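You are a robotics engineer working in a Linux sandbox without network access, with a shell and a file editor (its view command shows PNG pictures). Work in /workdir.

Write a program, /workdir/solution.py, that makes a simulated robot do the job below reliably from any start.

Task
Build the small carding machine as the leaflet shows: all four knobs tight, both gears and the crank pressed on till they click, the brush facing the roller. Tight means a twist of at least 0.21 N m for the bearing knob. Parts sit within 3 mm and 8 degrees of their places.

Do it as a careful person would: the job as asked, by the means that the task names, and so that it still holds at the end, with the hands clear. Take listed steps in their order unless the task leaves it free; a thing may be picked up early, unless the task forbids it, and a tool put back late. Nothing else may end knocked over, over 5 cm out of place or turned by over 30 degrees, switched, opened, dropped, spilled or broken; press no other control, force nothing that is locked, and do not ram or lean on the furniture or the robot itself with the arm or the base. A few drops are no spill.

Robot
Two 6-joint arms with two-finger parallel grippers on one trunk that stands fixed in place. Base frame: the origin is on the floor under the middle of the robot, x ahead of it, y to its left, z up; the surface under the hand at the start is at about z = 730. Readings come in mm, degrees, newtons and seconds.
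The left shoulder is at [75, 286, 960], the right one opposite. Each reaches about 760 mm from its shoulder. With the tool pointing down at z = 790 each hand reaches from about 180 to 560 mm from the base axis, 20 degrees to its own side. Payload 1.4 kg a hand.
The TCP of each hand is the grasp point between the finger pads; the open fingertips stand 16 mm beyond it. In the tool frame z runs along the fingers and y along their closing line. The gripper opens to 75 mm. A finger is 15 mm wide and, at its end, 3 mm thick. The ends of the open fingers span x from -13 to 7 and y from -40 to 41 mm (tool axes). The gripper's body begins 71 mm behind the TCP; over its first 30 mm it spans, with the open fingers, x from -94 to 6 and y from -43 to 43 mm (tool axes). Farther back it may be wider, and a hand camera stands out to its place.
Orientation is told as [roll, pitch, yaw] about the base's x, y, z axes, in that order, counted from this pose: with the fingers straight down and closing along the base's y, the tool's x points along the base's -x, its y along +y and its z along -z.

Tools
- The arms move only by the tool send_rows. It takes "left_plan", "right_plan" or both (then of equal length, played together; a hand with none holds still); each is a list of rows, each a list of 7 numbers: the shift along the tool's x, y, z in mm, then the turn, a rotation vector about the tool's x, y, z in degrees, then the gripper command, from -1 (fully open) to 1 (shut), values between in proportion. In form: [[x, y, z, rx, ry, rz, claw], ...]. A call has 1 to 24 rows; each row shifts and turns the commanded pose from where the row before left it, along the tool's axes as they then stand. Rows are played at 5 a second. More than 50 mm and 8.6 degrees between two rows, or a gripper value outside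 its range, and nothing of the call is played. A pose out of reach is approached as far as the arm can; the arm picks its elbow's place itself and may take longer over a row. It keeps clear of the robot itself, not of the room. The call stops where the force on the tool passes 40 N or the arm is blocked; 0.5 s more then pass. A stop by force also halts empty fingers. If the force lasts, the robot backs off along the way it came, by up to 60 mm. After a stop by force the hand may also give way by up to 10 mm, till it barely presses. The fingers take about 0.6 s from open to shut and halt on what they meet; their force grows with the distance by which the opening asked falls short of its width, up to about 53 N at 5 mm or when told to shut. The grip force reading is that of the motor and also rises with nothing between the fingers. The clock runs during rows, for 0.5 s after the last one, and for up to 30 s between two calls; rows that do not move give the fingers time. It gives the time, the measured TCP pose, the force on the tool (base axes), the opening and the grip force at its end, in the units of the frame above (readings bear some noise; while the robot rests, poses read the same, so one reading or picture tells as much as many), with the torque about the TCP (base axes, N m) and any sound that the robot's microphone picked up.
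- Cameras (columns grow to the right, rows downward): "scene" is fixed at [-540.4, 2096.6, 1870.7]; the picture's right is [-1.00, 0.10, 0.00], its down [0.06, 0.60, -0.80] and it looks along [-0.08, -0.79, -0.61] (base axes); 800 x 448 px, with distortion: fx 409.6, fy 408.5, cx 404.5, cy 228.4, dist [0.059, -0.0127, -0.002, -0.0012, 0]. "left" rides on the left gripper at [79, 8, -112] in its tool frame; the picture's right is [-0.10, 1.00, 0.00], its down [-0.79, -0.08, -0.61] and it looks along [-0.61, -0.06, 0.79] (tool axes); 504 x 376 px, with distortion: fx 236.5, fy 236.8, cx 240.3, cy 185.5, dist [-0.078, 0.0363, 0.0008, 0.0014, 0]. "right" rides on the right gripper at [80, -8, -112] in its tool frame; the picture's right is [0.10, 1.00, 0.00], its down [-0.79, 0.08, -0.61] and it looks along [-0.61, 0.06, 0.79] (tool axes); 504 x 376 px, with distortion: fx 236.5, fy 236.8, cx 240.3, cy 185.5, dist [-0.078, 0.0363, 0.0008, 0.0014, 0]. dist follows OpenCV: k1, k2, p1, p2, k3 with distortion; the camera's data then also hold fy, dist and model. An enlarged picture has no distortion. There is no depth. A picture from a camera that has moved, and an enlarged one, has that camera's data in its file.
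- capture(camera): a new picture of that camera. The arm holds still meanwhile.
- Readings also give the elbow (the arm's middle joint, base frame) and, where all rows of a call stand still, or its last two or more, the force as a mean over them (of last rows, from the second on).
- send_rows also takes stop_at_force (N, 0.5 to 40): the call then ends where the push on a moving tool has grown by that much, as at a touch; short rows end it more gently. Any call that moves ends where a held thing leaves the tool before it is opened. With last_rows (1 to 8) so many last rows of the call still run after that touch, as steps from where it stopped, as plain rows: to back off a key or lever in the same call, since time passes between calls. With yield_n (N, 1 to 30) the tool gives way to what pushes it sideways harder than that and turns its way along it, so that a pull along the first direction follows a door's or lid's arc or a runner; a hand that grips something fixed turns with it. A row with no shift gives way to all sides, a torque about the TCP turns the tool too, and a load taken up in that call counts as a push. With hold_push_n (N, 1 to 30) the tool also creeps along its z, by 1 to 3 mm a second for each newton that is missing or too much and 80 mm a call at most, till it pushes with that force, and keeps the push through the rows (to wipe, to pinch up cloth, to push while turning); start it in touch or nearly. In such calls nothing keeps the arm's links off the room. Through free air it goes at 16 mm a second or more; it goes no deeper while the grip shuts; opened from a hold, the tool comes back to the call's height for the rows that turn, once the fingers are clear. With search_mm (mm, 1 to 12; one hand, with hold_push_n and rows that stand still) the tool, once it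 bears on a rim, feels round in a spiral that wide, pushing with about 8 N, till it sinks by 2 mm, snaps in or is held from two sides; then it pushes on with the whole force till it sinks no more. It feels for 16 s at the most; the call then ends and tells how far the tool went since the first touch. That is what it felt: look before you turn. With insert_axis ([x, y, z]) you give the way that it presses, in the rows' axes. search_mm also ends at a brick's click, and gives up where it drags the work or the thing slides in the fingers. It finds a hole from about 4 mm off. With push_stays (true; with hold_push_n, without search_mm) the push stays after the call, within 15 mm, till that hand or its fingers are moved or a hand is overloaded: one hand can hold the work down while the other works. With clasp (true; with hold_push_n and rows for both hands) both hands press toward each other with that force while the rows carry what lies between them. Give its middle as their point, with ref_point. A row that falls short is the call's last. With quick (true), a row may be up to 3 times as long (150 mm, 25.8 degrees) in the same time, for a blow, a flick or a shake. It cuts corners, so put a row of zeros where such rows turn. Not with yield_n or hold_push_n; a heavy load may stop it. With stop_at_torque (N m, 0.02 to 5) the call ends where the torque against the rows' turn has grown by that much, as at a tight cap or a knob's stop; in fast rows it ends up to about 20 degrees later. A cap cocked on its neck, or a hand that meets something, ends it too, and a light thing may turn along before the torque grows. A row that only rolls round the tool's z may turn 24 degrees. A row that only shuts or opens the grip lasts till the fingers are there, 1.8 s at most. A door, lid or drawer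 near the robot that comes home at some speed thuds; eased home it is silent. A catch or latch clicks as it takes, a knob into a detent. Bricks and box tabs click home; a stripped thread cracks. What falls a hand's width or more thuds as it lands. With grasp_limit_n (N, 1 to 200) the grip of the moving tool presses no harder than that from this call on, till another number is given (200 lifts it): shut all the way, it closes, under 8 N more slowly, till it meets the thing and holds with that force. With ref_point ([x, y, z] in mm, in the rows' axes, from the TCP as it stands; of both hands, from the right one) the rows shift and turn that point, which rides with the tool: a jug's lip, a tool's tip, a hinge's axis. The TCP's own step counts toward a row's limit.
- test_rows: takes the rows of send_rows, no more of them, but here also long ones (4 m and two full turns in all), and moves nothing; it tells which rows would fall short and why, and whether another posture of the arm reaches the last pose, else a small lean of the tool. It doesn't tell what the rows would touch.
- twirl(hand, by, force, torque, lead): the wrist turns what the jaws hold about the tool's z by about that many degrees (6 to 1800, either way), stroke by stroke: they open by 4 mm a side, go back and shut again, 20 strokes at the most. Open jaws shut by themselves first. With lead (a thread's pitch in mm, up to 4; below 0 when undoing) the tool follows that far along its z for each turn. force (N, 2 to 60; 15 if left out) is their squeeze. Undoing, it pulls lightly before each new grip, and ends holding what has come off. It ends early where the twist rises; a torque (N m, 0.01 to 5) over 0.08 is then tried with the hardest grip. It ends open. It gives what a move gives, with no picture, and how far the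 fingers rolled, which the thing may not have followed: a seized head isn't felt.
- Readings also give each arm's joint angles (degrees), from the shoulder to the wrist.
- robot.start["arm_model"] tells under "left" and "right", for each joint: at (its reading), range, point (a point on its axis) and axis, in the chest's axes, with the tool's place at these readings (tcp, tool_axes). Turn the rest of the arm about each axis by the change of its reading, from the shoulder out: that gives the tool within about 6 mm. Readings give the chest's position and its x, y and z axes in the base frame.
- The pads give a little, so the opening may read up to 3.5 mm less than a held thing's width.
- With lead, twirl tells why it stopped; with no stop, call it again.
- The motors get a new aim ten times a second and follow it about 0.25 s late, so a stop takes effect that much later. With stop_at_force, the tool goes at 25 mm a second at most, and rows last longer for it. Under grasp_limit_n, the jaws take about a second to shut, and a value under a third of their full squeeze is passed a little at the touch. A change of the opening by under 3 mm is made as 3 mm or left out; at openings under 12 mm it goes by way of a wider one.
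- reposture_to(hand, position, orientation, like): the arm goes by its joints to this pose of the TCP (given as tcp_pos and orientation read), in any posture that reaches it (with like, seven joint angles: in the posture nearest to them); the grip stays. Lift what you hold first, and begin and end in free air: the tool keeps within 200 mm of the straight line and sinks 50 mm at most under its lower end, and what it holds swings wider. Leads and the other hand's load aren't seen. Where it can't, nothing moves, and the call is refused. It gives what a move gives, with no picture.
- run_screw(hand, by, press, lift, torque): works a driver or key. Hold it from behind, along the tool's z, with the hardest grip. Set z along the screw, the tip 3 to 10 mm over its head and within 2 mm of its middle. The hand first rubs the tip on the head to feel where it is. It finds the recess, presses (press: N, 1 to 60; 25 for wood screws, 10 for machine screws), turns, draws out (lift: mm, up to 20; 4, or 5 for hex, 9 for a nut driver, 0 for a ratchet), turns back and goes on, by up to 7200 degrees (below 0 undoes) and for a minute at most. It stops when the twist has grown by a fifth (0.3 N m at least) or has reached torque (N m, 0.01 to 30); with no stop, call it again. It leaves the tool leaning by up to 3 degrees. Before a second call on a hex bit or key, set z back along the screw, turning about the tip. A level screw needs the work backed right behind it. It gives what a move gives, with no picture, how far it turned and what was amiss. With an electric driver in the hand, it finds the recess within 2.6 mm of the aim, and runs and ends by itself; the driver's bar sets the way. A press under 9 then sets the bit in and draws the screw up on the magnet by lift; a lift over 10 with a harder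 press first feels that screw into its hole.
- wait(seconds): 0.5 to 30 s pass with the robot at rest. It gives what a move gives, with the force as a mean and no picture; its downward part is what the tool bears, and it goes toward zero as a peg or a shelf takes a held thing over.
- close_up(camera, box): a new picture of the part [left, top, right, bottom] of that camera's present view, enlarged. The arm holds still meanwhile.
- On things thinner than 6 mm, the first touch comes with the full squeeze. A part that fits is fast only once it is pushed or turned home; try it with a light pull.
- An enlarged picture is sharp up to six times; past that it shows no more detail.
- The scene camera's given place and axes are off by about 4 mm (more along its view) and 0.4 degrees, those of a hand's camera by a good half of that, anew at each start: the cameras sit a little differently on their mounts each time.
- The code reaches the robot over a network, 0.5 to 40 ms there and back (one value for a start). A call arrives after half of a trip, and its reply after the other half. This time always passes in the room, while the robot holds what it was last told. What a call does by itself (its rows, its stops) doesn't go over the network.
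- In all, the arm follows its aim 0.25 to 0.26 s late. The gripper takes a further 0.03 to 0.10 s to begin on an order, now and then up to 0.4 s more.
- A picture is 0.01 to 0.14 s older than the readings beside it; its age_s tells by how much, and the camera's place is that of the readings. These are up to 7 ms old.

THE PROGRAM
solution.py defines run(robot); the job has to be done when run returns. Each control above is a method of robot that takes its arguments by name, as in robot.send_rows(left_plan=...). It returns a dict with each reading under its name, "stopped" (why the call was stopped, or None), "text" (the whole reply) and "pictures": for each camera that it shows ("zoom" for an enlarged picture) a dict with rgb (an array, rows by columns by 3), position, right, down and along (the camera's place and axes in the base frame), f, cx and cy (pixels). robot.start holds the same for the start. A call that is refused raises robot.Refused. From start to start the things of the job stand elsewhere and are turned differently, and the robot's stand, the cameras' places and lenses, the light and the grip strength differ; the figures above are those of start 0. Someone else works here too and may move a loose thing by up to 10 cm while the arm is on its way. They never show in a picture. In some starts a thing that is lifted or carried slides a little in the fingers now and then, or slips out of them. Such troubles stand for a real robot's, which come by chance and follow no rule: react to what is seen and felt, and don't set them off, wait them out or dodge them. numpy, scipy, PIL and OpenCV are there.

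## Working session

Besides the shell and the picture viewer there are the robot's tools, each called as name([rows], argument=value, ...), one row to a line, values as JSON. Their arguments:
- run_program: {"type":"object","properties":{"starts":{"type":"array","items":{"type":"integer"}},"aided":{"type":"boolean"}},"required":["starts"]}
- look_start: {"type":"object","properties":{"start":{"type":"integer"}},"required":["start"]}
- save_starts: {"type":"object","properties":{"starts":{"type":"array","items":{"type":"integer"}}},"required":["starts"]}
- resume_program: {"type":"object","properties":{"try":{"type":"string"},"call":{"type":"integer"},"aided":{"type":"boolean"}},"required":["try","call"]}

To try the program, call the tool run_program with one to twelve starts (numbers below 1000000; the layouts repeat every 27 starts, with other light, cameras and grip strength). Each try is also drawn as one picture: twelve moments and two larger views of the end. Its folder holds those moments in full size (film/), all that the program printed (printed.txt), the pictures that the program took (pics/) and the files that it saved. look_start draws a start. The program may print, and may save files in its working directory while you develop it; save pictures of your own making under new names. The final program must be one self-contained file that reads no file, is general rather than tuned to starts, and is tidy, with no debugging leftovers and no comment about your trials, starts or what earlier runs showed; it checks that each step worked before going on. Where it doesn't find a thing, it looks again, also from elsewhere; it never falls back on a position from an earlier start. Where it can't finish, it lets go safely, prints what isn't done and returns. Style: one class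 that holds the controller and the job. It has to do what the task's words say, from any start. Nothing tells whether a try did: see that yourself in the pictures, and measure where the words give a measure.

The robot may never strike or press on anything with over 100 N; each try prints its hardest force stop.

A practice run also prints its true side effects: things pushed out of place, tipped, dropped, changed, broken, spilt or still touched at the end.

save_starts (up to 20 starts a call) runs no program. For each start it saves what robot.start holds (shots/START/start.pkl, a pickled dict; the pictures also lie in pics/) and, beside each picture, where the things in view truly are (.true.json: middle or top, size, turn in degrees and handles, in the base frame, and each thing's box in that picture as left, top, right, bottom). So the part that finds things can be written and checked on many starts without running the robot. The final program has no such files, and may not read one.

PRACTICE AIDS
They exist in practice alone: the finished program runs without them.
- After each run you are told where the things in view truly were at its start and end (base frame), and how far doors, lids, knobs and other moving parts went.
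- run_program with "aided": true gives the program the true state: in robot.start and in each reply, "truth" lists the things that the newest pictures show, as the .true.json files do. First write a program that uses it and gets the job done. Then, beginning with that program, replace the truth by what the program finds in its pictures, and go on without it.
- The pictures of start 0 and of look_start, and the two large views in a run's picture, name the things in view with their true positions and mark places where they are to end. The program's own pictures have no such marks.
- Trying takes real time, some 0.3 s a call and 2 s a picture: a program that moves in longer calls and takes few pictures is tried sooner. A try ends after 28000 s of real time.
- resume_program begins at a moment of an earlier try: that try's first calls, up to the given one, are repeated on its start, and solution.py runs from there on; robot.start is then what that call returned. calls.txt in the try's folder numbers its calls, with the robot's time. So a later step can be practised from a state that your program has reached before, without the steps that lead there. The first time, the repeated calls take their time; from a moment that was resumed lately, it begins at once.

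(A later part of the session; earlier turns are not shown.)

```bash
cd /workdir/dev/src; cat a_geometry.py b_shapes.py c_kit.py
```

```text
"""Builds the small carding machine with two arms and their hand cameras.

Every thing on the bench is described by boxes and rods. A Kalman filter fits their edges to the
pictures, and so keeps both the places of the things and the errors of the arms' readings up to date.
Grips and paths are chosen against the same shapes. Lengths are in mm, angles in degrees.
"""
import contextlib
import itertools
from types import SimpleNamespace

import cv2
import numpy as np
from scipy.ndimage import gaussian_filter1d, maximum_filter1d
from scipy.spatial import ConvexHull
from scipy.spatial.distance import cdist
from scipy.spatial.transform import Rotation

X, Y, Z = np.eye(3)
DOWN = np.diag([-1.0, 1.0, -1.0])
CUBE = np.array(list(itertools.product((-1.0, 1.0), repeat=3)))


# ---------------------------------------------------------------- poses

def spin(axis, degrees):
    """Rotation matrices about coordinate axis 0, 1 or 2."""
    angle = np.radians(degrees)
    i, j = (axis + 1) % 3, (axis + 2) % 3
    R = np.zeros(np.shape(angle) + (3, 3))
    R[..., axis, axis] = 1
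    R[..., i, i] = R[..., j, j] = np.cos(angle)
    R[..., j, i] = np.sin(angle)
    R[..., i, j] = -np.sin(angle)
    return R


def pose(p=(0, 0, 0), R=np.eye(3)):
    T = np.zeros(np.broadcast_shapes(np.shape(p)[:-1], np.shape(R)[:-2]) + (4, 4))
    T[..., :3, :3], T[..., :3, 3], T[..., 3, 3] = R, p, 1
    return T


def inverse(T):
    R = np.swapaxes(T[..., :3, :3], -1, -2)
    return pose(-(R @ T[..., :3, 3:])[..., 0], R)


def carry(T, points):
    """Points (n, 3) moved by one pose or by a stack of poses."""
    return np.asarray(points, float) @ np.swapaxes(T[..., :3, :3], -1, -2) + T[..., None, :3, 3]


def turning(vector):
    return Rotation.from_rotvec(vector, degrees=True).as_matrix()


def nudged(T, change):
    """The pose shifted by change[:3] and turned about its own origin by change[3:]."""
    change = np.asarray(change, float)
    return pose(T[..., :3, 3] + change[..., :3], turning(change[..., 3:]) @ T[..., :3, :3])


def shifted(T, shift):
    return pose(T[..., :3, 3] + shift, T[..., :3, :3])


def difference(A, B):
    """The change that nudges pose A into pose B."""
    turn = Rotation.from_matrix(B[..., :3, :3] @ np.swapaxes(A[..., :3, :3], -1, -2))
    return np.concatenate([B[..., :3, 3] - A[..., :3, 3], turn.as_rotvec(degrees=True)], -1)


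def length(v):
    return np.sqrt((np.asarray(v) ** 2).sum(-1))


def unit(v):
    return v / np.maximum(length(v), 1e-9)[..., None]


def grid(*values):
    return [g.ravel() for g in np.meshgrid(*values, indexing='ij')]


def twists(origin, axes=np.eye(3)):
    """Columns: motion at the base origin for unit shifts along, then unit turns about, the axes."""
    turns = np.radians(axes.T)
    return np.block([[axes, np.cross(origin, turns).T], [np.zeros((3, 3)), turns.T]])


# ---------------------------------------------------------------- arms

SIDE = {'left': 1, 'right': -1}
OTHER = {'left': 'right', 'right': 'left'}
JOINT_LOW = np.array([-148, -88, 2, -88, 2, -118.0])
JOINT_HIGH = np.array([173, 118, 175, 88, 178, 118.0])
SHOULDER = np.array([60, 300, 960.0])
SHOULDER_OUT, UPPER_ARM, FOREARM, WRIST = 20, 264, np.array([245, 0, 60.0]), 74
WRIST_TO_TCP = np.array([44, 0, 166.3])
FULL_OPENING = 75


def forward(hand, q):
    """Tool poses for joint angles (..., 6), with a point on each joint's axis and those axes."""
    side, q = SIDE[hand], np.moveaxis(np.asarray(q, float), -1, 0)
    swing = spin(2, -side * q[0])
    upper = swing @ spin(1, q[1])
    fore = upper @ spin(1, q[2] - 90)
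    pitch = fore @ spin(1, q[3])
    yaw = pitch @ spin(2, side * (q[4] - 90))
    R = yaw @ spin(0, -side * q[5]) @ spin(1, 90)
    base = SHOULDER * [1, side, 1] + 0 * swing[..., 0]
    shoulder = base + SHOULDER_OUT * swing[..., 0]
    elbow = shoulder + UPPER_ARM * upper[..., 2]
    wrist = elbow + fore @ FOREARM
    centre = wrist + WRIST * pitch[..., 0]
    points = np.stack([base, shoulder, elbow, wrist, centre, centre], -2)
    across = swing[..., 1]
    axes = np.stack([-side * swing[..., 2], across, across, across, side * pitch[..., 2], -side * yaw[..., 0]], -2)
    return pose(centre + R @ WRIST_TO_TCP, R), points, axes


def backward(hand, T):
    """Joint angles for tool poses, and how much room (about mm) is left to the limits of the arm."""
    side, R = SIDE[hand], T[..., :3, :3]
    centre = T[..., :3, 3] - R @ WRIST_TO_TCP - SHOULDER * [1, side, 1]
    swing = np.degrees(np.arctan2(centre[..., 1], centre[..., 0]))
    M = spin(2, -swing) @ R @ spin(1, -90)
    pitch = np.arctan2(-M[..., 2, 0], M[..., 0, 0])
    yaw = np.degrees(np.arcsin(np.clip(M[..., 1, 0], -1, 1)))
    roll = np.degrees(np.arctan2(-M[..., 1, 2], M[..., 1, 1]))
    out = length(centre[..., :2]) - SHOULDER_OUT - WRIST * np.cos(pitch)
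    up = centre[..., 2] + WRIST * np.sin(pitch)
    span, a, b = np.hypot(out, up), UPPER_ARM, length(FOREARM)
    lean = np.degrees(np.arctan2(out, up) - np.arccos(np.clip((a * a + span ** 2 - b * b) / (2 * a * span), -1, 1)))
    bend = np.degrees(np.arccos(np.clip((span ** 2 - a * a - b * b) / (2 * a * b), -1, 1))
                      + np.arctan2(FOREARM[2], FOREARM[0]))
    q = np.stack([-side * swing, lean, bend, np.degrees(pitch) - lean - bend + 90, 90 + side * yaw, -side * roll], -1)
    free = np.minimum(q - JOINT_LOW, JOINT_HIGH - q) - [6, 6, 0, 6, 20, 6]
    return q, np.minimum(a + b - span, 4 * free.min(-1))


def weight_torques(hand, q):
    """Rough torque (N m) of the arm's own weight about each joint."""
    tool, points, axes = forward(hand, q)
    links = (points[..., 1:5, :] + points[..., 2:6, :]) / 2
    centres = np.concatenate([links, carry(tool, [[-35, 0, -90]])], -2)
    newtons = np.array([14, 10, 4.5, 4, 7.0])
    beyond = np.arange(5) >= np.arange(6)[:, None] - 1
    arms = ((centres[..., None, :, :] - points[..., None, :]) * (newtons * beyond)[..., None]).sum(-2)
    return (np.cross(arms, -Z) * axes).sum(-1) / 1000


def hand_outline(opening):
    """Convex pieces of a hand in its tool frame, as corner points."""
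    finger = np.array([[7.5, 0, 17], [7.5, 4, 17], [-7.5, 0, 17], [-7.5, 4, 17], [8, 0, -66], [8, 27, -66],
                       [8, 25, -48], [-58, 0, -41], [-58, 20, -41], [-58, 0, -66]]) + [0, opening / 2 - 0.5, 0]
    knuckle = np.array(list(itertools.product((-95, -50), (opening / 2 - 12, opening / 2 + 20), (-52, -66))))
    body = np.array(list(itertools.product((-95, 8), (-48, 48), (-62, -100))))
    return [finger, finger * [1, -1, 1], knuckle, knuckle * [1, -1, 1], body]


def hand_spheres():
    """Spheres (x, y, z, radius, finger side) that fill a shut hand in its tool frame."""
    rows = [(14, 1.8, (-5, 0, 5)), (7, 2.4, (-10, -3, 4.5)), (-1, 3.2, (-17, -7, 4)), (-10, 4.2, (-24, -15, -6, 3)),
            (-22, 6.5, (-33, -21, -10, 1)), (-36, 9.5, (-43, -28, -14, -2)), (-52, 12.5, (-50, -35, -20, -5))]
    spheres = [(x, side * r, z, r, side) for z, r, xs in rows for x in xs for side in (1, -1)]
    spheres += [(x, side * 6, -63, 13, side) for x in (-82, -66) for side in (1, -1)]
    spheres += [(x, y, -78, 16, 0) for x in (-79, -55, -31, -8) for y in (-29, 0, 29)]
    spheres += [(-44, 0, z, 32, 0) for z in (-110, -140, -170, -195)] + [(-81, 0, -102, 19, 0)]
    spheres += [(x, 0, -125, 12, 0) for x in (0, 20, 40, 60)] + [(89, y, -122, 17, 0) for y in (-8, 8)]
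    return np.array(spheres, float)


HAND_SPHERES = hand_spheres()


def hand_centres(opening):
    return HAND_SPHERES[:, :3] + np.multiply.outer(opening, HAND_SPHERES[:, 4:] * Y / 2)


def arm_spheres(hand, q):
    """Centres and radii of spheres round the links, from the wrist back to the shoulder."""
    _, points, axes = forward(hand, q)
    shoulder, elbow, wrist, centre = (points[..., k, :] for k in (1, 2, 3, 4))
    centres = [centre + 72 * SIDE[hand] * axes[..., 4, :]] + [wrist + s * (centre - wrist) for s in (0, 0.6)]
    centres += [wrist + s * (elbow - wrist) for s in (0.25, 0.5, 0.75, 1)]
    centres += [elbow + s * (shoulder - elbow) for s in (0.25, 0.5, 0.75)]
    return np.stack(centres, -2), np.array([44, 44, 44, 42, 45, 50, 55, 50, 50, 50.0])


# ---------------------------------------------------------------- shapes

# The tones of each stuff where it faces the light, where it is in shade, and their spread.
STUFFS = {
    'board': ((4.61, -0.09, 0.15), (4.00, -0.07, 0.14), (0.25, 0.035, 0.03)),
    'bench': ((4.89, 0.35, 0.54), (4.40, 0.38, 0.56), (0.22, 0.05, 0.09)),
    'oak': ((5.09, 0.27, 0.49), (4.62, 0.34, 0.59), (0.26, 0.07, 0.07)),
    'pale': ((5.29, 0.13, 0.33), (4.71, 0.24, 0.44), (0.25, 0.065, 0.06)),
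    'cream': ((5.43, 0.03, 0.18), (4.93, 0.13, 0.30), (0.22, 0.05, 0.08)),
    'brown': ((4.57, 0.36, 0.31), (3.92, 0.37, 0.39), (0.26, 0.055, 0.06)),
    'red': ((4.65, 0.84, 0.32), (4.07, 0.85, 0.40), (0.30, 0.11, 0.08)),
    'yellow': ((4.85, 0.25, 1.00), (4.61, 0.29, 1.29), (0.30, 0.07, 0.28)),
    'brass': ((4.95, 0.23, 0.80), (4.07, 0.38, 1.09), (0.36, 0.13, 0.25)),
    'black': ((4.35, 0.05, 0.06), (3.65, 0.08, 0.13), (0.36, 0.055, 0.055)),
    'steel': ((5.05, 0.08, 0.10), (4.60, 0.18, 0.27), (0.33, 0.08, 0.12)),
    'card': ((5.02, -0.06, 0.02), (4.65, 0.01, 0.09), (0.28, 0.045, 0.045)),
    'label': ((4.50, -0.10, 0.30), (4.10, -0.22, 0.43), (0.35, 0.12, 0.10)),
    'hole': ((4.30, 0.30, 0.45), (3.30, 0.30, 0.45), (0.55, 0.20, 0.30)),
    'any': ((5.00, 0.15, 0.20), (4.20, 0.25, 0.35), (0.70, 0.30, 0.40)),
}
STUFF = {name: k for k, name in enumerate(STUFFS)}
STUFF_TONES, STUFF_SPREAD = np.split(np.float32(list(STUFFS.values())), [2], axis=1)
UNMIX = np.float32(np.linalg.cholesky(np.linalg.inv([[1, -0.3, -0.3], [-0.3, 1, 0.55], [-0.3, 0.55, 1]])))
BOARD_COLOUR = np.array([90, 100, 85.0])


def tones(rgb):
    """Brightness and two hues of colours, on a logarithmic scale."""
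    r, g, b = np.moveaxis(np.log(np.asarray(rgb, np.float32) + 10), -1, 0)
    return np.stack([(r + g + b) / 3, r - g, g - b], -1)


def mismatch(tone, stuff):
    """Squared distances of tones from a stuff in the light and in shade (the last axis)."""
    off = (tone[..., None, :] - STUFF_TONES[stuff]) / STUFF_SPREAD[stuff]
    return (np.square(off.reshape(-1, 3) @ UNMIX) @ np.ones(3, np.float32)).reshape(off.shape[:-1])


def box(stuff, x, y, z, fillet=0.8, sharp=1.0):
    """A box between the limits x, y, z; sharp tells how far its edges can be trusted (0: not drawn)."""
    low, high = np.array([x, y, z], float).T
    return SimpleNamespace(stuff=STUFF[stuff], axis=-1, low=low, high=high, fillet=fillet, sharp=sharp)


def rod(stuff, axis, centre, radius, ends, fillet=0.4, sharp=1.0):
    """A cylinder along a coordinate axis; centre holds the other two coordinates."""
    limits = [(c - radius, c + radius) for c in centre]
    limits.insert(axis, ends)
    shape = box(stuff, *limits, fillet, sharp)
    shape.axis = axis
    return shape


def mark(at):
    """Limits of a shape without thickness, such as a label or the mouth of a hole."""
    return at - 0.05, at + 0.05


def edge_samples(shape):
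    """Yields each edge as points, tangents, the normals of its two faces, and the radius it is rounded to."""
    middle, half = (shape.low + shape.high) / 2, (shape.high - shape.low) / 2
    flat = half.min() < 0.2
    fillet = 0 if flat else shape.fillet
    axes = np.eye(3)

    def along(a):
        count = int(np.clip(2 * half[a] / 0.8, 2, 200))
        return middle + np.outer(np.linspace(-1, 1, count) * max(half[a] - fillet - 0.6, 0.1), axes[a])

    if shape.axis < 0:
        for a, s, t in itertools.product(range(3), (-1, 1), (-1, 1)):
            i, j = (a + 1) % 3, (a + 2) % 3
            if half[a] < 1 or (half[i] < 0.2 and s < 0) or (half[j] < 0.2 and t < 0):
                continue
            m, n = s * axes[i], t * axes[j]
            points = along(a) + m * (half[i] - fillet) + n * (half[j] - fillet)
            if flat:
                m = n = m if half[j] < 0.2 else n
            yield points, axes[a], m, n, fillet
        return
    a, i, j = shape.axis, (shape.axis + 1) % 3, (shape.axis + 2) % 3
    angle = np.linspace(0, 2 * np.pi, int(np.clip(8 * half[i], 24, 200)), endpoint=False)
    outward = np.outer(np.cos(angle), axes[i]) + np.outer(np.sin(angle), axes[j])
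    for end in (1,) if flat else (1, -1):
        points = middle + outward * (half[i] - fillet) + end * axes[a] * (half[a] - fillet)
        yield points, np.cross(axes[a], outward), outward, outward if flat else end * axes[a], fillet
    if half[a] > 1:
        for way in (1, -1):
            yield along(a), way * axes[a], np.zeros(3), np.zeros(3), half[i]


def skin_samples(shape, spacing):
    """Yields each face as points, their normals and the area that each stands for."""
    middle, half = (shape.low + shape.high) / 2, (shape.high - shape.low) / 2
    cells = np.clip(np.rint(2 * half / spacing), 1 if shape.axis < 0 else 2, 60)
    for a, side in itertools.product(range(3), (-1, 1)):
        spots = np.stack(grid(*[[side] if k == a else (2 * np.arange(n) + 1) / n - 1 for k, n in enumerate(cells)]), 1)
        normals = np.tile(side * np.eye(3)[a], (len(spots), 1))
        if shape.axis >= 0:
            radial = spots * (np.arange(3) != shape.axis)
            spots += unit(radial) * np.abs(radial).max(1, keepdims=True) - radial
            normals = normals if a == shape.axis else unit(radial)
        yield middle + spots * half, normals, np.full(len(spots), 4 * half.prod() / half[a] / len(spots))


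def make_model(shapes, guises=(np.eye(3),), **traits):
    """Tables of a rigid thing's shapes, edges and skin; guises are turns after which it looks much the same."""
    model = SimpleNamespace(shapes=shapes, guises=guises, **traits)
    low, high = np.array([s.low for s in shapes]), np.array([s.high for s in shapes])
    model.middle, model.half = (low + high) / 2, (high - low) / 2
    model.stuff = np.array([s.stuff for s in shapes])
    model.round = np.array([(np.arange(3) != s.axis) & (s.axis >= 0) for s in shapes], float)
    model.radius = (model.half * model.round).max(1)
    model.solid = model.half.min(1) > 0.2
    model.centre, model.extent = (low.min(0) + high.max(0)) / 2, (high.max(0) - low.min(0)) / 2
    edges = [(k, s, *edge) for k, s in enumerate(shapes) if s.sharp for edge in edge_samples(s)]
    columns = []
    for number, (k, shape, points, tangent, m, n, radius) in enumerate(edges):
        step = length(points[1] - points[0])
        vectors = [np.broadcast_to(v, points.shape) for v in (points, tangent, m, n)]
        numbers = (radius, step, shape.sharp, k, number, np.arange(len(points)))
        columns.append(vectors + [np.broadcast_to(v, len(points)) for v in numbers])
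    names = 'point tangent first second radius step sharp shape edge place'.split()
    model.edges = {name: np.concatenate(column) for name, column in zip(names, zip(*columns))}
    beside = distance(model, model.edges['point'] + 1.2 * model.edges['first'])
    inlaid = (model.edges['radius'] > 0) | (model.edges['sharp'] == 1) | (beside < 0.3)
    model.edges = {name: column[inlaid] for name, column in model.edges.items()}
    model.hull = np.concatenate([
        (points + radius * (m + n))[np.unique(np.linspace(0, len(points) - 1, len(points) // 10 + 2).astype(int))]
        for s, solid in zip(shapes, model.solid) if solid for points, _, m, n, radius in edge_samples(s) if m.any()])
    model.hull = model.hull[np.unique(np.rint(model.hull / 2), axis=0, return_index=True)[1]]
    coloured = [s for s, solid in zip(shapes, model.solid) if s.stuff == STUFF['board']
                or solid and s.stuff not in (STUFF['any'], STUFF['bench'])]
    spacing = np.sqrt(sum(area.sum() for s in coloured for _, _, area in skin_samples(s, 99)) / 400)
    faces = [(*face, np.full(len(face[0]), s.stuff)) for s in coloured for face in skin_samples(s, spacing)]
    point, normal, area, stuff = map(np.concatenate, zip(*faces))
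    bare = distance(model, point + 0.5 * normal) > 0
    model.skin = SimpleNamespace(point=point[bare], normal=normal[bare], area=area[bare], stuff=stuff[bare])
    model.cloud = np.r_[model.hull[::len(model.hull) // 150 + 1], model.skin.point[::5]]
    return model


def cast(model, origin, rays):
    """For rays from one origin: how many ray lengths ahead each shape is entered (inf: missed)."""
    offset = origin - model.middle
    with np.errstate(all='ignore'):
        slope = 1 / np.where(np.abs(rays) < 1e-9, 1e-9, rays)[:, None]
        centre, spread = -offset * slope, model.half * np.abs(slope)
        enter, leave = (centre - spread).max(2), (centre + spread).min(2)
        a, b = rays ** 2 @ model.round.T, rays @ (offset * model.round).T
        root = np.sqrt(b * b - a * ((offset ** 2 * model.round).sum(1) - model.radius ** 2))
        enter = np.where(model.radius > 0, np.maximum(enter, (-b - root) / a), enter)
        leave = np.where(model.radius > 0, np.minimum(leave, (-b + root) / a), leave)
        return np.where((enter < leave) & (enter > 0), enter, np.inf)


def distance(model, points, beyond=90.0):
    """Signed distance of points (n, 3) to the solid shapes of a model, as far as it is less than beyond."""
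    nearest = np.full(len(points), beyond)
    x, y, z = np.ascontiguousarray(points.T)
    for k in np.flatnonzero(model.solid):
        middle, half = model.middle[k], model.half[k]
        near = np.flatnonzero((np.abs(z - middle[2]) < half[2] + beyond) & (np.abs(y - middle[1]) < half[1] + beyond)
                              & (np.abs(x - middle[0]) < half[0] + beyond))
        offset = points[near] - middle
        gap = np.abs(offset) - half
        if model.radius[k]:
            gap = np.stack([length(offset * model.round[k]) - model.radius[k], gap[:, model.round[k].argmin()]], 1)
        nearest[near] = np.minimum(nearest[near], length(np.maximum(gap, 0)) + np.minimum(gap.max(1), 0))
    return nearest


# ---------------------------------------------------------------- the kit

def bench_shapes():
    """The board with its holders and what stands round it, from the middle of the board's top."""
    shapes = [
        box('board', (-165, 165), (-440, 440), mark(0)),
        box('bench', (-165, 165), (-440, 440), (-9, 0), sharp=0),
        box('bench', (-200, 600), (-570, 1000), (-45, -9), sharp=0),
        box('any', (198, 420), (-225, 238), (-9, 71), sharp=0),
        box('any', (206, 420), (-212, 212), (71, 130), sharp=0),
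        box('any', (245, 420), (-212, 212), (130, 200), sharp=0),
        box('any', (290, 420), (-212, 212), (200, 340), sharp=0),
        box('any', (-900, 600), (-700, -620), (-700, 900), sharp=0),
        box('pale', (-66, -44), (-6, 16), (0, 52)),
        box('pale', (-70, -40), (-140, -110), (0, 26.5)),
        box('hole', (-61, -49), (-131, -119), mark(26.5)),
        box('pale', (-53.5, -28.5), (-297, -263), (0, 22)),
    ]
    shapes += [box('pale', x, (208, 300), (0, 27)) for x in ((-76.5, -71.5), (-58.5, -53.5))]
    shapes += [box('pale', x, (-220.5, -180), (0, 9.5)) for x in ((-66.5, -61.5), (-48.5, -43.5))]
    for x, (y, z) in itertools.product(((44, 52), (128, 136)), ((257.5, 55), (-262.5, 25))):
        shapes.append(box('pale', x, (y - 14, y + 14), (0, z)))
        shapes += [box('pale', x, ends, (z, z + 6)) for ends in ((y - 14, y - 5.5), (y + 5.5, y + 14))]
    shapes += [rod('pale', 2, (-130, y), 7, (0, 8), sharp=0) for y in (-90, -140, -190, -240)]
    return shapes


def frame_shapes():
    """The machine's base, from the point on the board under the middle of its four studs."""
    shapes = [
        box('black', (-50, 50), (-148, 183), (0, 8), sharp=0),
        box('oak', (-52, 52), (-150, 185), (8, 22), fillet=2),
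        box('oak', (-20, 20), (85, 160), (22, 48)),
        box('pale', (-14, 14), (-144, -116), (22, 62)),
        box('hole', (-6, 6), (-136, -124), mark(62)),
        box('pale', (34, 50), (164, 180), (22, 74)),
        rod('hole', 2, (42, 172), 2.4, mark(74)),
        box('label', mark(-49), (-131, -59), (38, 51)),
    ]
    shapes += [box('oak', (x - 9, x + 9), (-148, 124), (22, 66)) for x in (-40, 40)]
    shapes += [rod('steel', 2, at, 3, (66, 113), fillet=1.5) for at in itertools.product((-40, 40), (-108, 108))]
    shapes += [rod('brass', 2, (0, y), 3.5, (48, 57), fillet=2) for y in (95, 150)]
    return shapes


def bar_shapes(stuff, height, notched):
    """A bearing block or cap from its middle, lying along y; notched is +1 for notches on top."""
    top = height / 2
    shapes = [box(stuff, (-9, 9), (-121, 121), (-top, top))]
    shapes += [rod('hole', 2, (0, y), 3.5, mark(z)) for y in (-108, 108) for z in (-top, top)]
    for y in (-40.5, 40.5):
        shapes.append(box(stuff, (-9, 9), (y - 5.4, y + 5.4), mark(notched * top), sharp=0.5))
        shapes += [rod(stuff, 0, (y, notched * top), 5.4, mark(x), sharp=0.5) for x in (-9, 9)]
    return shapes


def chute_shapes():
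    shapes = [box('cream', (-26, 26), (-56, 56), (0, 6))]
    shapes += [box('cream', x, (-56, 56), (6, 20)) for x in ((-26, -22), (22, 26))]
    return shapes + [rod('hole', 2, (0, y), 3.9, mark(z)) for y in (-27.5, 27.5) for z in (0, 6)]


def roller_shapes(radius, tip):
    """A roller from the middle of its drum, with the long end of its axle toward -x."""
    return [rod('card', 0, (0, 0), radius + 4, (-24, 24), sharp=0), rod('pale', 0, (0, 0), radius, (-27, 27), fillet=1.5),
            rod('brass', 0, (0, 0), 12.8, mark(-27)), rod('steel', 0, (0, 0), 5, (-54, 52)),
            rod('steel', 0, (0, 0), 3.5, (-tip, -54), fillet=1)]


def gear_shapes(radius):
    shapes = [rod('yellow', 0, (0, 0), radius, (-5, 5), sharp=0.3)]
    for x in (-5, 5):
        shapes += [rod('brass', 0, (0, 0), 7.8, mark(x), sharp=0.5), rod('hole', 0, (0, 0), 4.6, mark(1.02 * x))]
    return shapes


def crank_shapes():
    """The crank from the middle of its hub, with the arm up and the handle toward -x."""
    return [rod('black', 0, (0, 0), 11.5, (-6, 6)), box('black', (-4.5, 3), (-6.7, 6.7), (0, 62), fillet=1.5),
            rod('pale', 0, (0, 55.5), 8.2, (-42.5, -5), fillet=5, sharp=0.6)]


def knob_shapes():
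    return [rod('brass', 2, (0, 0), 7.3, (0, 21)), rod('black', 2, (0, 0), 14, (21, 33), fillet=1, sharp=0.5),
            rod('brass', 2, (0, 0), 6.6, mark(33)), rod('hole', 2, (0, 0), 3.9, mark(33.1))]


def washer_shapes():
    return [rod('brass', 2, (0, 0), 10.9, (0, 4))] + [rod('hole', 2, (0, 0), 4.1, mark(z)) for z in (0, 4)]


def pick_shapes():
    """The batt pick from the lower end of its handle."""
    return [rod('brown', 2, (0, 0), 7.1, (0, 54), fillet=4, sharp=0.6), rod('steel', 2, (0, 0), 1.5, (-50, 0))]


def brush_shapes():
    """The brush from the root of its peg, with the bristles toward +y."""
    return [box('red', (-5.3, 5.3), (-5.3, 5.3), (-26, 0)), box('red', (-24, 24), (-8, 7.7), (0, 50), fillet=1.5),
            box('black', (-20.5, 20.5), (7.7, 31.5), (9, 30.5), sharp=0.3)]


MODELS = {
    'bench': make_model(bench_shapes()),
    'frame': make_model(frame_shapes()),
    'block': make_model(bar_shapes('pale', 16, 1), spin(1, [0, 90, 180, 270])),
    'cap': make_model(bar_shapes('brown', 14, -1), spin(1, [0, 90, 180, 270])),
    'chute': make_model(chute_shapes(), spin(1, [0, 180])),
    'small roller': make_model(roller_shapes(18, 65), spin(2, [0, 180])),
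    'large roller': make_model(roller_shapes(48, 78), spin(2, [0, 180])),
    'washer': make_model(washer_shapes()),
    'knob': make_model(knob_shapes()),
    'large gear': make_model(gear_shapes(60.5)),
    'small gear': make_model(gear_shapes(22)),
    'crank': make_model(crank_shapes()),
    'pick': make_model(pick_shapes()),
    'brush': make_model(brush_shapes()),
}

TRUNK = make_model([rod('black', 2, (0, 0), 75, (0, 1800)), box('black', (-300, 173), (-440, 440), (794, 862)),
                    rod('black', 2, (60, 300), 64, (862, 1020)), rod('black', 2, (60, -300), 64, (862, 1020))])

BOARD_HEIGHT = 739
FRAME_HOME = pose([95, -15, 0])

# Where the board's holders keep their parts.
HOLDERS = [('small roller', (90, -262.5, 29)), ('large roller', (90, 257.5, 59)), ('large gear', (-65, 253.3, 59.5)),
           ('small gear', (-55, -200.5, 20.5)), ('crank', (-41, -280, 11.5)), ('pick', (-55, 5, 52))]
LOOSE = ['chute', 'brush'] + 2 * ['block'] + 2 * ['cap'] + 4 * ['knob']
HOLDERS += [('washer', (-130, y, 8)) for y in (-90, -140, -190, -240)]
```

```bash
cd /workdir/dev/src; cat c_kit2.py d_state.py
```

```text
# ---------------------------------------------------------------- grips and seats

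SPARE = 10  # by so much the fingers stand wider than the part before and after a grip
BACK_OFF = 32  # from so far behind the grip the hand comes in
HOVER = 12  # so far short of the first touch a part is lined up with its seat
HANDOVER = 8  # what passing a part from hand to hand costs when grips are compared


def pinch(spot, axis, width, depths, cost=0.0, both_ways=False):
    """Grips that close along a coordinate axis on a spot, from all round; depth is the spot's z in the tool."""
    square = np.roll(np.eye(3), axis - 1, 0)
    return [(pose(spot, square @ spin(1, pitch) @ spin(2, roll)) @ pose(-depth * Z), width, cost + 0.3 * (depth - depths[0]))
            for pitch in range(0, 360, 10) for roll in (0, 180)[:1 + both_ways] for depth in depths]


def make_grips(kind, turns, *pinches):
    """All grips on a part. Those that differ only by one of the part's own symmetries form a family."""
    model = MODELS[kind]
    tool, width, cost = map(np.array, zip(*itertools.chain(*pinches)))
    centres = carry(tool, hand_centres(width + 5))
    gap = distance(model, centres.reshape(-1, 3)).reshape(len(tool), -1) - HAND_SPHERES[:, 3]
    fits, count = np.flatnonzero(gap.min(1) > 1), len(turns)
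    return SimpleNamespace(tool=(turns[:, None] @ tool[fits]).reshape(-1, 4, 4), width=np.tile(width[fits], count),
                           cost=np.tile(cost[fits], count), turns=turns)


def symmetries(axis, step, flip=None):
    """Turns about an axis, and also upside down about the point flip."""
    turns = pose(R=spin(axis, np.arange(0, 360, step)))
    if flip is None:
        return turns
    return np.concatenate([turns, turns @ pose(flip, spin((axis + 1) % 3, 180)) @ inverse(pose(flip))])


def bar_grips(kind, height):
    places = [(0, 0, 18), (25, 0, 18), (55, 0, 18), (80, 0, 18), (0, 2, height), (65, 2, height), (88, 2, height)]
    return make_grips(kind, symmetries(2, 180), *[pinch((0, y, 0), axis, width, (11.5, 15), (y / 45) ** 2, True)
                                                  for y, axis, width in places])


def roller_grips(kind, radii, width, tip):
    return make_grips(kind, symmetries(0, 20), *[pinch((0, 0, r), 0, width, (8,), 0, True) for r in radii],
                      pinch((tip, 0, 0), 1, 7, (8,), 6))


GRIPS = {
    'block': bar_grips('block', 16),
    'cap': bar_grips('cap', 14),
    'chute': make_grips('chute', symmetries(2, 180), *[pinch((0, y, 13), 0, 52, (10,), y / 40, True) for y in (0, 22, 44)],
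                        *[pinch((24, y, 15), 0, 4, (12,), 3, True) for y in (-25, 0, 25)]),
    'small roller': roller_grips('small roller', (13.5, 16), 60, -60),
    'large roller': roller_grips('large roller', (24, 36), 54, -66),
    'washer': make_grips('washer', symmetries(2, 20, 2 * Z), pinch((0, 0, 2), 1, 21.8, (11, 13, 15))),
    'knob': make_grips('knob', symmetries(2, 15), pinch((0, 0, 27), 1, 28, (8, 12)), pinch((0, 0, 9), 1, 14.6, (10,), 4)),
    'large gear': make_grips('large gear', symmetries(0, 20, 0 * Z), pinch((0, 0, 36), 0, 10, (8,)), pinch((0, 0, 48), 0, 10, (8,), 1)),
    'small gear': make_grips('small gear', symmetries(0, 20, 0 * Z), pinch((0, 0, 0), 1, 43, (10, 13)), pinch((0, 0, 15), 0, 10, (10,))),
    'crank': make_grips('crank', symmetries(0, 360), pinch((0, 0, 0), 1, 23, (11,), 0, True), pinch((-1, 0, 32), 1, 13.4, (10,), 0, True),
                        pinch((-1, 0, 32), 0, 7.5, (8,), 1, True), pinch((-25, 0, 55.5), 1, 16.4, (8,), 3, True)),
    'pick': make_grips('pick', symmetries(2, 15), pinch((0, 0, 36), 1, 14.2, (6, 11)), pinch((0, 0, 16), 1, 14.2, (6, 11), 1)),
    'brush': make_grips('brush', symmetries(2, 360), *[pinch((0, 0, z), 0, 48, (8, 12), 0, True) for z in (14, 38)],
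                        *[pinch((x, 0, 42), 1, 15.7, (10,), 2, True) for x in (-14, 0, 14)],
                        *[pinch((0, 0, -14), axis, 10.6, (10,), 3, True) for axis in (0, 1)]),
}


def seat(name, kind, place, entry, spots, way=Z, turns=(np.eye(3),)):
    """A part's place on the frame. Its spots meet the frame when it is still entry short of there, along way."""
    return SimpleNamespace(name=name, kind=kind, poses=pose(place, np.array(turns)), entry=entry, way=way,
                           spots=np.array(spots, float), part=None)


def leaflet():
    """The seats in the order in which they are filled."""
    rails = {'far': 40, 'near': -40}
    studs = {f'{rail} {end}': (x, y) for rail, x in rails.items() for end, y in (('left', 108), ('right', -108))}
    return [
        seat('feed chute', 'chute', (0, 122.5, 48), 9, [(0, -27.5, 0), (0, 27.5, 0)]),
        *[seat(f'{rail} block', 'block', (x, 0, 74), 47, [(0, -108, -8), (0, 108, -8)]) for rail, x in rails.items()],
        seat('large roller', 'large roller', (0, -40.5, 82), 6, [(-40, 0, -5), (40, 0, -5)]),
        seat('small roller', 'small roller', (0, 40.5, 82), 6, [(-40, 0, -5), (40, 0, -5)]),
        *[seat(f'{rail} cap', 'cap', (x, 0, 89), 31, [(0, -108, -7), (0, 108, -7)]) for rail, x in rails.items()],
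        *[seat(f'{stud} washer', 'washer', (*at, 96), 17, [(0, 0, 0)]) for stud, at in studs.items()],
        *[seat(f'{stud} knob', 'knob', (*at, 100), 13, [(0, 0, 0)]) for stud, at in studs.items()],
        seat('large gear', 'large gear', (-59, 40.5, 82), 11, [(5, 0, 0)], -X),
        seat('small gear', 'small gear', (-59, -40.5, 82), 24, [(5, 0, 0)], -X),
        seat('crank', 'crank', (-71, -40.5, 82), 13, [(6, 0, 0)], -X, spin(0, np.arange(0, 360, 30))),
        seat('pick', 'pick', (42, 172, 74), 50, [(0, 0, -50)]),
        seat('brush', 'brush', (0, -130, 62), 26, [(0, 0, -26)]),
    ]
# ---------------------------------------------------------------- the controller and the job

# An arm's part of the filter state: joint offsets, joint play, joint flex per N m, arm mount, camera mount.
OFFSET, PLAY, FLEX, BASE, MOUNT = (slice(k, k + 6) for k in range(0, 30, 6))
PLAY_DOUBT = np.array([0.12, 0.08, 0.08, 0.13, 0.13, 0.15])
USUAL_FLEX = np.array([0, 0.05, 0.05, 0.5, 0.7, 0.7])
ARM_DOUBT = np.r_[[2.0] * 6, PLAY_DOUBT, 0.4 * USUAL_FLEX + 0.001, [3.0] * 3, [1.2] * 3, [1.6] * 3, [0.3] * 3]


FOUND = 0.55  # the share of its edges that must show for a thing to count as seen
SLIP = np.array([1.2, 0.15, 1.2, 0.4, 2.5, 0.4])  # how a held part may have moved in the fingers between two looks


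class Trouble(Exception):
    """A step did not go as planned."""


class CardingMachineBuilder:
    def __init__(self, robot):
        self.robot = robot
        self.reading = robot.start
        self.random = np.random.default_rng(0)
        self.things = []
        self.bench = self.frame = None
        self.seats = leaflet()
        self.cov = np.zeros((0, 0))
        self.arms = {}
        for hand in SIDE:
            lens = robot.start['pictures'][hand]
            read = self.read_pose(hand)
            self.arms[hand] = SimpleNamespace(
                slot=self.new_slot(ARM_DOUBT), errors=np.zeros(len(ARM_DOUBT)), lens=lens, gain=np.ones(3),
                mount=inverse(read) @ self.picture_pose(lens), aim=read, sag=np.zeros(6), claw=-1.0, load=None, width=0.0,
                joints=self.read_joints(hand))

    # ------------------------------------------------------------ what is believed

    def new_slot(self, doubt):
        start = len(self.cov)
        self.cov = np.pad(self.cov, (0, len(doubt)))
        self.cov[start:, start:] = np.diag(np.square(doubt))
        return slice(start, len(self.cov))

    def add_thing(self, kind, parent, local, doubt):
        """Enter a thing that rides on parent: a thing, a hand's name, or None for the room."""
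        thing = SimpleNamespace(kind=kind, model=MODELS[kind], parent=parent, local=local, slot=self.new_slot(doubt),
                                lost=False, checked=True, support=0.0, mass=0.0, evidence=0.0)
        self.things.append(thing)
        return thing

    def believe(self, thing, parent, local, doubt):
        """Replace what is known of a thing's place."""
        thing.parent, thing.local, thing.lost = parent, local, False
        self.cov[thing.slot] = self.cov[:, thing.slot] = 0
        self.loosen(thing, doubt)

    def loosen(self, thing, doubt, pivot=None):
        """Add doubt along and about the parent's axes; the turns are about the pivot or the thing's origin."""
        spread = np.diag(np.array(doubt, float))
        if pivot is not None:
            spread[:3, 3:] = np.cross(np.radians(spread[3:, 3:]), thing.local[:3, 3] - pivot).T
        self.cov[thing.slot, thing.slot] += spread @ spread.T

    def read_pose(self, hand):
        R = Rotation.from_euler('xyz', self.reading[hand + '_orientation'], degrees=True).as_matrix()
        return pose(self.reading[hand + '_tcp_pos'], R @ DOWN)

    def read_joints(self, hand):
        return np.delete(self.reading[hand + '_joint angles'], 2)

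    def opening(self, hand):
        return self.reading[hand + '_width']

    @staticmethod
    def picture_pose(picture):
        u, _, vt = np.linalg.svd(np.column_stack([picture['right'], picture['down'], picture['along']]))
        return pose(picture['position'], u @ vt)

    def joint_error(self, hand, q):
        errors = self.arms[hand].errors
        return errors[OFFSET] + errors[PLAY] + (USUAL_FLEX + errors[FLEX]) * weight_torques(hand, q)

    def base_error(self, hand):
        shoulder = pose(SHOULDER * [1, SIDE[hand], 1])
        return nudged(shoulder, self.arms[hand].errors[BASE]) @ inverse(shoulder)

    def tool_at(self, hand, q):
        return self.base_error(hand) @ forward(hand, q)[0]

    def joints_for(self, hand, tools):
        return backward(hand, inverse(self.base_error(hand)) @ tools)

    def joints(self, hand):
        q = self.read_joints(hand)
        return q + self.joint_error(hand, q)

    def where(self, what):
        """The true pose of a thing or of a hand's tool."""
        if what is None:
            return np.eye(4)
        if isinstance(what, str):
            read, true = forward(what, [self.read_joints(what), self.joints(what)])[0]
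            return self.base_error(what) @ true @ inverse(read) @ self.read_pose(what)
        return self.where(what.parent) @ what.local

    def sensitivity(self, what):
        """How a thing or a tool moves with each entry of the filter state, as twists."""
        M = np.zeros((6, len(self.cov)))
        if isinstance(what, str):
            _, points, axes = forward(what, self.joints(what))
            each = np.radians(np.c_[np.cross(points, axes), axes]).T
            flex = each * weight_torques(what, self.read_joints(what))
            M[:, self.arms[what].slot] = np.c_[each, each, flex, twists(points[0]), np.zeros((6, 6))]
        elif what is not None:
            parent = self.where(what.parent)
            M = self.sensitivity(what.parent)
            M[:, what.slot] = twists((parent @ what.local)[:3, 3], parent[:3, :3])
        return M

    def camera(self, hand):
        arm = self.arms[hand]
        return self.where(hand) @ nudged(arm.mount, arm.errors[MOUNT])

    def camera_sensitivity(self, hand):
        M = self.sensitivity(hand)
        M[:, self.arms[hand].slot][:, MOUNT] = twists(self.camera(hand)[:3, 3], self.where(hand)[:3, :3])
        return M

    def correct(self, change):
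        for arm in self.arms.values():
            arm.errors = arm.errors + change[arm.slot]
        for thing in self.things:
            if change[thing.slot].any():
                thing.local = nudged(thing.local, change[thing.slot])

    def snapshot(self):
        return self.cov.copy(), [a.errors for a in self.arms.values()], [t.local for t in self.things]

    def restore(self, snapshot):
        self.cov = snapshot[0].copy()
        for arm, errors in zip(self.arms.values(), snapshot[1]):
            arm.errors = errors
        for thing, local in zip(self.things, snapshot[2]):
            thing.local = local

    def take_reading(self, reply):
        """Keep a move's readings. What was learned of a joint's play fades as that joint turns."""
        self.reading = reply
        for hand, arm in self.arms.items():
            q = self.read_joints(hand)
            travel = np.abs(q - arm.joints)
            keep = np.exp(-travel / 6 - travel.max() / 30)
            arm.joints = q
            play = np.arange(len(self.cov))[arm.slot][PLAY]
            arm.errors = arm.errors.copy()
            arm.errors[PLAY] *= keep
            self.cov[play] *= keep[:, None]
            self.cov[:, play] *= keep
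            self.cov[play, play] += (1 - keep ** 2) * PLAY_DOUBT ** 2
```

```bash
cd /workdir/dev/src; cat e_vision.py
```

```text
    # ------------------------------------------------------------ seeing

    def prepare_view(self, hand, picture):
        """A picture with its colours balanced, and a mask of what the hands cover."""
        rgb = (picture['rgb'] * self.arms[hand].gain).astype(np.float32)
        view = SimpleNamespace(hand=hand, rgb=rgb, f=picture['f'], blurred={}, on_bench=None,
                               centre=np.array([picture['cx'], picture['cy']]), size=np.array(rgb.shape[1::-1]))
        view.covered = np.zeros(rgb.shape[:2], np.uint8)
        to_camera = inverse(self.camera(hand))
        for owner in SIDE:
            pieces = [carry(to_camera @ self.where(owner), p) for p in hand_outline(self.opening(owner))]
            if owner != hand:
                centres, radii = self.arm_shape(owner, self.joints(owner))
                ring = spin(2, np.arange(0, 360, 45)) @ X
                pieces += [c + 1.1 * r * ring for c, r in zip(carry(to_camera, centres), radii) if c[2] > r > 10]
            for piece in pieces:
                if piece[:, 2].max() > 10:
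                    corners = self.project(view, np.maximum(piece, [-np.inf, -np.inf, 10]))
                    cv2.fillConvexPoly(view.covered, cv2.convexHull(corners.astype(np.int32)), 1)
        view.covered = cv2.dilate(view.covered, np.ones((5, 5), np.uint8))
        return view

    def balance(self, hand, picture):
        """Set a camera's colour gains by the green of the board."""
        tone = tones(picture['rgb'])
        green = (tone[..., 1] < 0) & (tone[..., 2] - tone[..., 1] > 0.12) & (np.abs(tone[..., 0] - 4.55) < 0.55)
        if green.mean() > 0.02:
            self.arms[hand].gain = BOARD_COLOUR / np.median(picture['rgb'][green], axis=0)

    def keep(self, view):
        """Tie a view to the bench, so that it stays of use when the arm has moved on."""
        view.on_bench = inverse(self.where(self.bench)) @ self.camera(view.hand)
        return view

    def eye(self, view):
        return self.camera(view.hand) if view.on_bench is None else self.where(self.bench) @ view.on_bench

    @staticmethod
    def project(view, points):
        return view.f * points[..., :2] / np.maximum(points[..., 2:], 1) + view.centre

    @staticmethod
    def in_view(view, pixels):
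        inside = ((pixels > 2) & (pixels < view.size - 3)).all(-1)
        column, row = np.moveaxis(np.where(inside[..., None], pixels, 0).astype(int), -1, 0)
        return inside & (view.covered[row, column] == 0)

    def first_hits(self, origin, rays, own=None, own_shapes=None, without=()):
        """How far along each ray the known things are met, and the stuff met there."""
        depth, stuff = cast(TRUNK, origin, rays).min(1), np.full(len(rays), STUFF['any'])
        ways = unit(rays)
        for thing in self.things:
            if thing.lost or any(thing is t for t in without):
                continue
            T, model = self.where(thing), thing.model
            middle = carry(T, [model.centre])[0] - origin
            near = np.flatnonzero(middle @ middle - (ways @ middle) ** 2 < model.extent @ model.extent)
            if len(near):
                enter = cast(model, (origin - T[:3, 3]) @ T[:3, :3], rays[near] @ T[:3, :3])
                if thing is own:
                    enter[np.arange(len(near)), own_shapes[near]] = np.inf
                first = enter.min(1)
                nearer = first < depth[near]
                depth[near[nearer]] = first[nearer]
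                stuff[near[nearer]] = model.stuff[enter.argmin(1)[nearer]]
        return depth, stuff

    def outline(self, view, thing, spacing):
        """Points along the edges of a thing that the view should show, about spacing pixels apart."""
        camera, T, edges = self.eye(view), self.where(thing), thing.model.edges
        relative = inverse(camera) @ T
        point = carry(relative, edges['point'])
        pixel = self.project(view, point)
        stride = np.maximum(spacing * point[:, 2] / view.f / edges['step'], 1)
        chosen = (point[:, 2] > 25) & ((edges['place'] + stride / 2) % stride < 1)
        chosen &= (np.abs(pixel - view.size / 2) < view.size).all(1)
        if not chosen.any():
            return None
        point, e = point[chosen], {name: column[chosen] for name, column in edges.items()}
        tangent, first, second = (e[name] @ relative[:3, :3].T for name in ('tangent', 'first', 'second'))
        sight = unit(point)
        outward = unit(np.cross(tangent, sight))
        outward *= np.where((outward * (first + second)).sum(1) < 0, -1, 1)[:, None]
        facing = -np.stack([(first * sight).sum(1), (second * sight).sum(1)])
        limb, flat = length(first) == 0, e['radius'] == 0
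        crease = (facing.min(0) > 0.08) & ~flat
        graze = np.where(limb, np.minimum(e['radius'] / length(point), 1), 0)[:, None]
        point = point + e['radius'][:, None] * np.where(crease[:, None], unit(first + second), outward - graze * sight)
        pixel = self.project(view, point)
        shown = (limb | flat | (facing.max(0) > 0.03)) & self.in_view(view, pixel)
        shown &= length(np.cross(tangent, sight)) > 0.15
        if not shown.any():
            return None
        point, tangent, outward, pixel, crease = (v[shown] for v in (point, tangent, outward, pixel, crease))
        e = {name: column[shown] for name, column in e.items()}
        scale = view.f / point[:, 2]
        beside = point + outward * (2 / scale + 0.2)[:, None]
        depth, behind = self.first_hits(camera[:3, 3], beside @ camera[:3, :3].T, thing, e['shape'])
        shown = (1 - depth) * length(point) < np.where(e['radius'] == 0, 0.6, 1.5) + 4 / scale
        way = unit(self.project(view, point + 0.1 * tangent) - pixel)
        normal = way[:, ::-1] * [1, -1]
        normal *= np.sign(((self.project(view, beside) - pixel) * normal).sum(1))[:, None]
        gradient = np.c_[normal, -(normal * point[:, :2]).sum(1) / point[:, 2]] * scale[:, None] @ camera[:3, :3].T
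        inner = thing.model.stuff[e['shape']]
        outer = np.where(crease, inner, behind)
        contrast = length((STUFF_TONES[inner] - STUFF_TONES[outer]).mean(1) * [1, 1.5, 1.5])
        found = dict(pixel=pixel, normal=normal, scale=scale, inner=inner, outer=outer, edge=e['edge'], shape=e['shape'], point=carry(camera, point),
                     sharp=e['sharp'], worth=np.minimum(e['sharp'] + 0.3, 1) * np.clip(0.25 + contrast, 0, 1),
                     lever=np.c_[gradient, np.cross(carry(camera, point), gradient)])
        return SimpleNamespace(**{name: v[shown] for name, v in found.items()}) if shown.sum() > 2 else None

    @staticmethod
    def edge_profiles(view, line, step):
        """How much the picture looks like each expected edge, at 41 places across it."""
        if step not in view.blurred:
            view.blurred[step] = cv2.GaussianBlur(view.rgb, (0, 0), max(0.6 * step, 0.5))
        across = np.arange(-24, 25)[:, None] * step * line.normal[:, None]
        colours = 0
        for aside in (-1.5, 0, 1.5):
            at = (line.pixel + aside * max(step, 1) * line.normal[:, ::-1] * [1, -1])[:, None] + across
            at = at.astype(np.float32)
            colours = colours + cv2.remap(view.blurred[step], at[..., 0], at[..., 1], cv2.INTER_LINEAR,
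                                          borderMode=cv2.BORDER_REPLICATE) / 3
        fine = step < 1
        slope = length(gaussian_filter1d(np.sqrt(colours + 8), 1.7 if fine else 1, axis=1, order=1))[:, 4:-4]
        slope *= 2 if fine else 1
        reach = 4 if fine else 2
        tone = tones(colours)
        inner = np.exp(-mismatch(tone[:, 4 - reach:45 - reach], line.inner[:, None]).min(-1) / 16)
        outer = np.exp(-mismatch(tone[:, 4 + reach:45 + reach], line.outer[:, None]).min(-1) / 16)
        likeness = slope ** 2 / (slope ** 2 + 0.3 ** 2) * (0.1 + 0.9 * inner) * (0.3 + 0.7 * outer)
        peak = np.zeros(slope.shape, bool)
        peak[:, 1:-1] = (slope[:, 1:-1] > slope[:, :-2]) & (slope[:, 1:-1] >= slope[:, 2:])
        peak &= slope > 0.4 * maximum_filter1d(slope, 9, axis=1)
        before, after = np.roll(slope, 1, 1), np.roll(slope, -1, 1)
        between = 0.5 * (before - after) / np.minimum(before - 2 * slope + after, -1e-6)
        return likeness * peak, (np.arange(-20, 21) + np.clip(between, -0.5, 0.5)) * step

    def gather(self, views, things, spacing):
        """The outlines of things in views, each with the pixels it moves by per entry of the state."""
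        lines = []
        for view in views:
            seeing = self.camera_sensitivity(view.hand) if view.on_bench is None else self.sensitivity(self.bench)
            for thing in things:
                line = self.outline(view, thing, spacing)
                if line:
                    line.view, line.thing = view, thing
                    line.J = line.lever @ (self.sensitivity(thing) - seeing)
                    lines.append(line)
        return lines

    def rough_fit(self, lines, step, start):
        """The change of state, among those the filter finds plausible, that lays most edges on the picture's."""
        J, worth = (np.concatenate([getattr(line, name) for line in lines]) for name in ('J', 'worth'))
        likeness = np.concatenate([self.edge_profiles(line.view, line, step)[0] for line in lines])
        used = np.flatnonzero(J.any(0))
        values, vectors = np.linalg.eigh(self.cov[np.ix_(used, used)])
        root = vectors * np.sqrt(np.maximum(values, 0))
        moves = J[:, used] @ root
        power, ways = np.linalg.eigh(moves.T @ moves / len(J))
        power, ways = np.sqrt(np.maximum(power[-10:], 1e-9)) / step, ways[:, -10:]
        moves = moves @ ways / step
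        origin = ways.T @ np.linalg.lstsq(root, start[used], rcond=1e-6)[0]
        best, rows = np.zeros((1, len(power))), 41 * np.arange(len(J))
        for spread, blur in ((9, 3), (4, 2.5), (2.5, 2), (1.5, 1.5), (1, 1.2), (0.6, 1), (0.3, 1)):
            score = gaussian_filter1d(likeness, blur, axis=1, mode='constant') * 2.5 * blur
            score = np.minimum(score, 1)
            score = (score - score.mean(1, keepdims=True)) * worth[:, None]
            score[:, [0, -1]] = 0
            jitter = self.random.normal(size=(400, len(power))) * np.minimum(spread / power, 0.35 * np.sqrt(spread))
            tries = np.r_[best, best[self.random.integers(len(best), size=400)] + jitter]
            places = np.clip(np.rint(tries @ moves.T).astype(int) + 20, 0, 40)
            merit = score.ravel()[rows + places].sum(1) - 0.004 * worth.sum() * ((tries + origin) ** 2).sum(1)
            best = tries[np.argsort(-merit)[:25]]
        change = np.zeros(len(self.cov))
        change[used] = root @ ways @ best[0]
        return change

    def fine_fit(self, lines, start, widths):
        """Least squares on the nearest edges. Gives the change of state and the information gained."""
        J, sharp, scale = (np.concatenate([getattr(line, name) for line in lines]) for name in ('J', 'sharp', 'scale'))
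        likeness, place = map(np.concatenate, zip(*[self.edge_profiles(line.view, line, 0.5) for line in lines]))
        edge = np.concatenate([1000 * k + line.edge for k, line in enumerate(lines)])
        owner = edge // 1000
        change, rows, used = np.zeros(len(self.cov)), np.arange(len(J)), np.flatnonzero(J.any(0))
        flaw = (0.3 ** 2 + (0.15 * scale) ** 2) / sharp ** 2
        trust = np.ones(len(lines))
        for width in widths:
            tolerance = np.sqrt(width ** 2 + flaw)[:, None]
            fit = likeness * np.exp(-0.5 * ((place - (J @ change)[:, None]) / tolerance) ** 2)
            nearest = fit.argmax(1)
            hit = fit[rows, nearest]
            for k, line in enumerate(lines):
                found = np.minimum(hit[owner == k] / 0.5, 1)
                line.mass, line.hits = line.worth.sum(), line.worth @ found
                line.evidence = (line.worth / (1 + np.bincount(line.edge)[line.edge] / 8)) @ (found - 0.4)
                trust[k] = np.clip((line.hits / line.mass - 0.25) / 0.2, 0.02, 1)
            hit = np.minimum(hit / 0.5, 1) ** 2 * trust[owner]
            weight = hit / (0.5 ** 2 + (1 + np.bincount(edge, hit)[edge] / 3) * flaw)
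            weighted = J[:, used].T * weight
            information = weighted @ J[:, used]
            pull = weighted @ place[rows, nearest] + information @ start[used]
            gain = self.cov[:, used] @ np.linalg.inv(np.eye(len(used)) + information @ self.cov[np.ix_(used, used)])
            change = gain @ pull - start
        return change, gain @ information @ self.cov[used]

    def match(self, views, things):
        """Fit things to views together. Gives the share of their edges that was found, and how many were due."""
        lines = self.gather(views, things, 12)
        if not lines:
            return 0.0, 0.0
        J = np.concatenate([line.J for line in lines])
        spread = np.percentile(np.sqrt(((J @ self.cov) * J).sum(1)), 80)
        total = np.zeros(len(self.cov))
        steps = [s for s in (8, 4, 2, 1) if spread > 3.5 * s] + [0.5] * int(spread > 1.5)
        for step in steps:
            change = self.rough_fit(lines, step, total)
            self.correct(change)
            total += change
            lines = self.gather(views, things, 9) or lines
        for widths in ((2.5, 2, 1.5), (1.5, 1, 1)):
            lines = self.gather(views, things, 5) or lines
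            change, learned = self.fine_fit(lines, total, widths)
            self.correct(change)
            total += change
        self.cov = self.cov - (learned + learned.T) / 2
        for thing in things:
            own = [line for line in lines if line.thing is thing]
            thing.mass = sum(line.mass for line in own)
            thing.support = sum(line.hits for line in own) / max(thing.mass, 1e-9)
            thing.evidence = sum(line.evidence for line in own)
        mass = sum(line.mass for line in lines)
        return sum(line.hits for line in lines) / mass, mass

    def doubt(self, thing):
        """How far (mm) a thing's outline may be off on its parent."""
        variance = np.diag(self.cov)[thing.slot]
        return np.sqrt(variance[:3].sum() + variance[3:].sum() * np.radians(length(thing.model.extent)) ** 2 / 3)

    def absorb(self, views):
        """Update all beliefs by new views: first on what is well known, then thing by thing."""
        present = [t for t in self.things if not t.lost]
        for thing in present:
            thing.support = thing.mass = 0.0
        firm = [t for t in present if t.parent is None or (self.doubt(t) < 3 and not isinstance(t.parent, str))]
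        for group in [firm] + [[t] for t in present if not any(t is f for f in firm)]:
            before = self.snapshot()
            support, mass = self.match(views, group)
            if support < 0.45 or mass < 5:
                self.restore(before)
```

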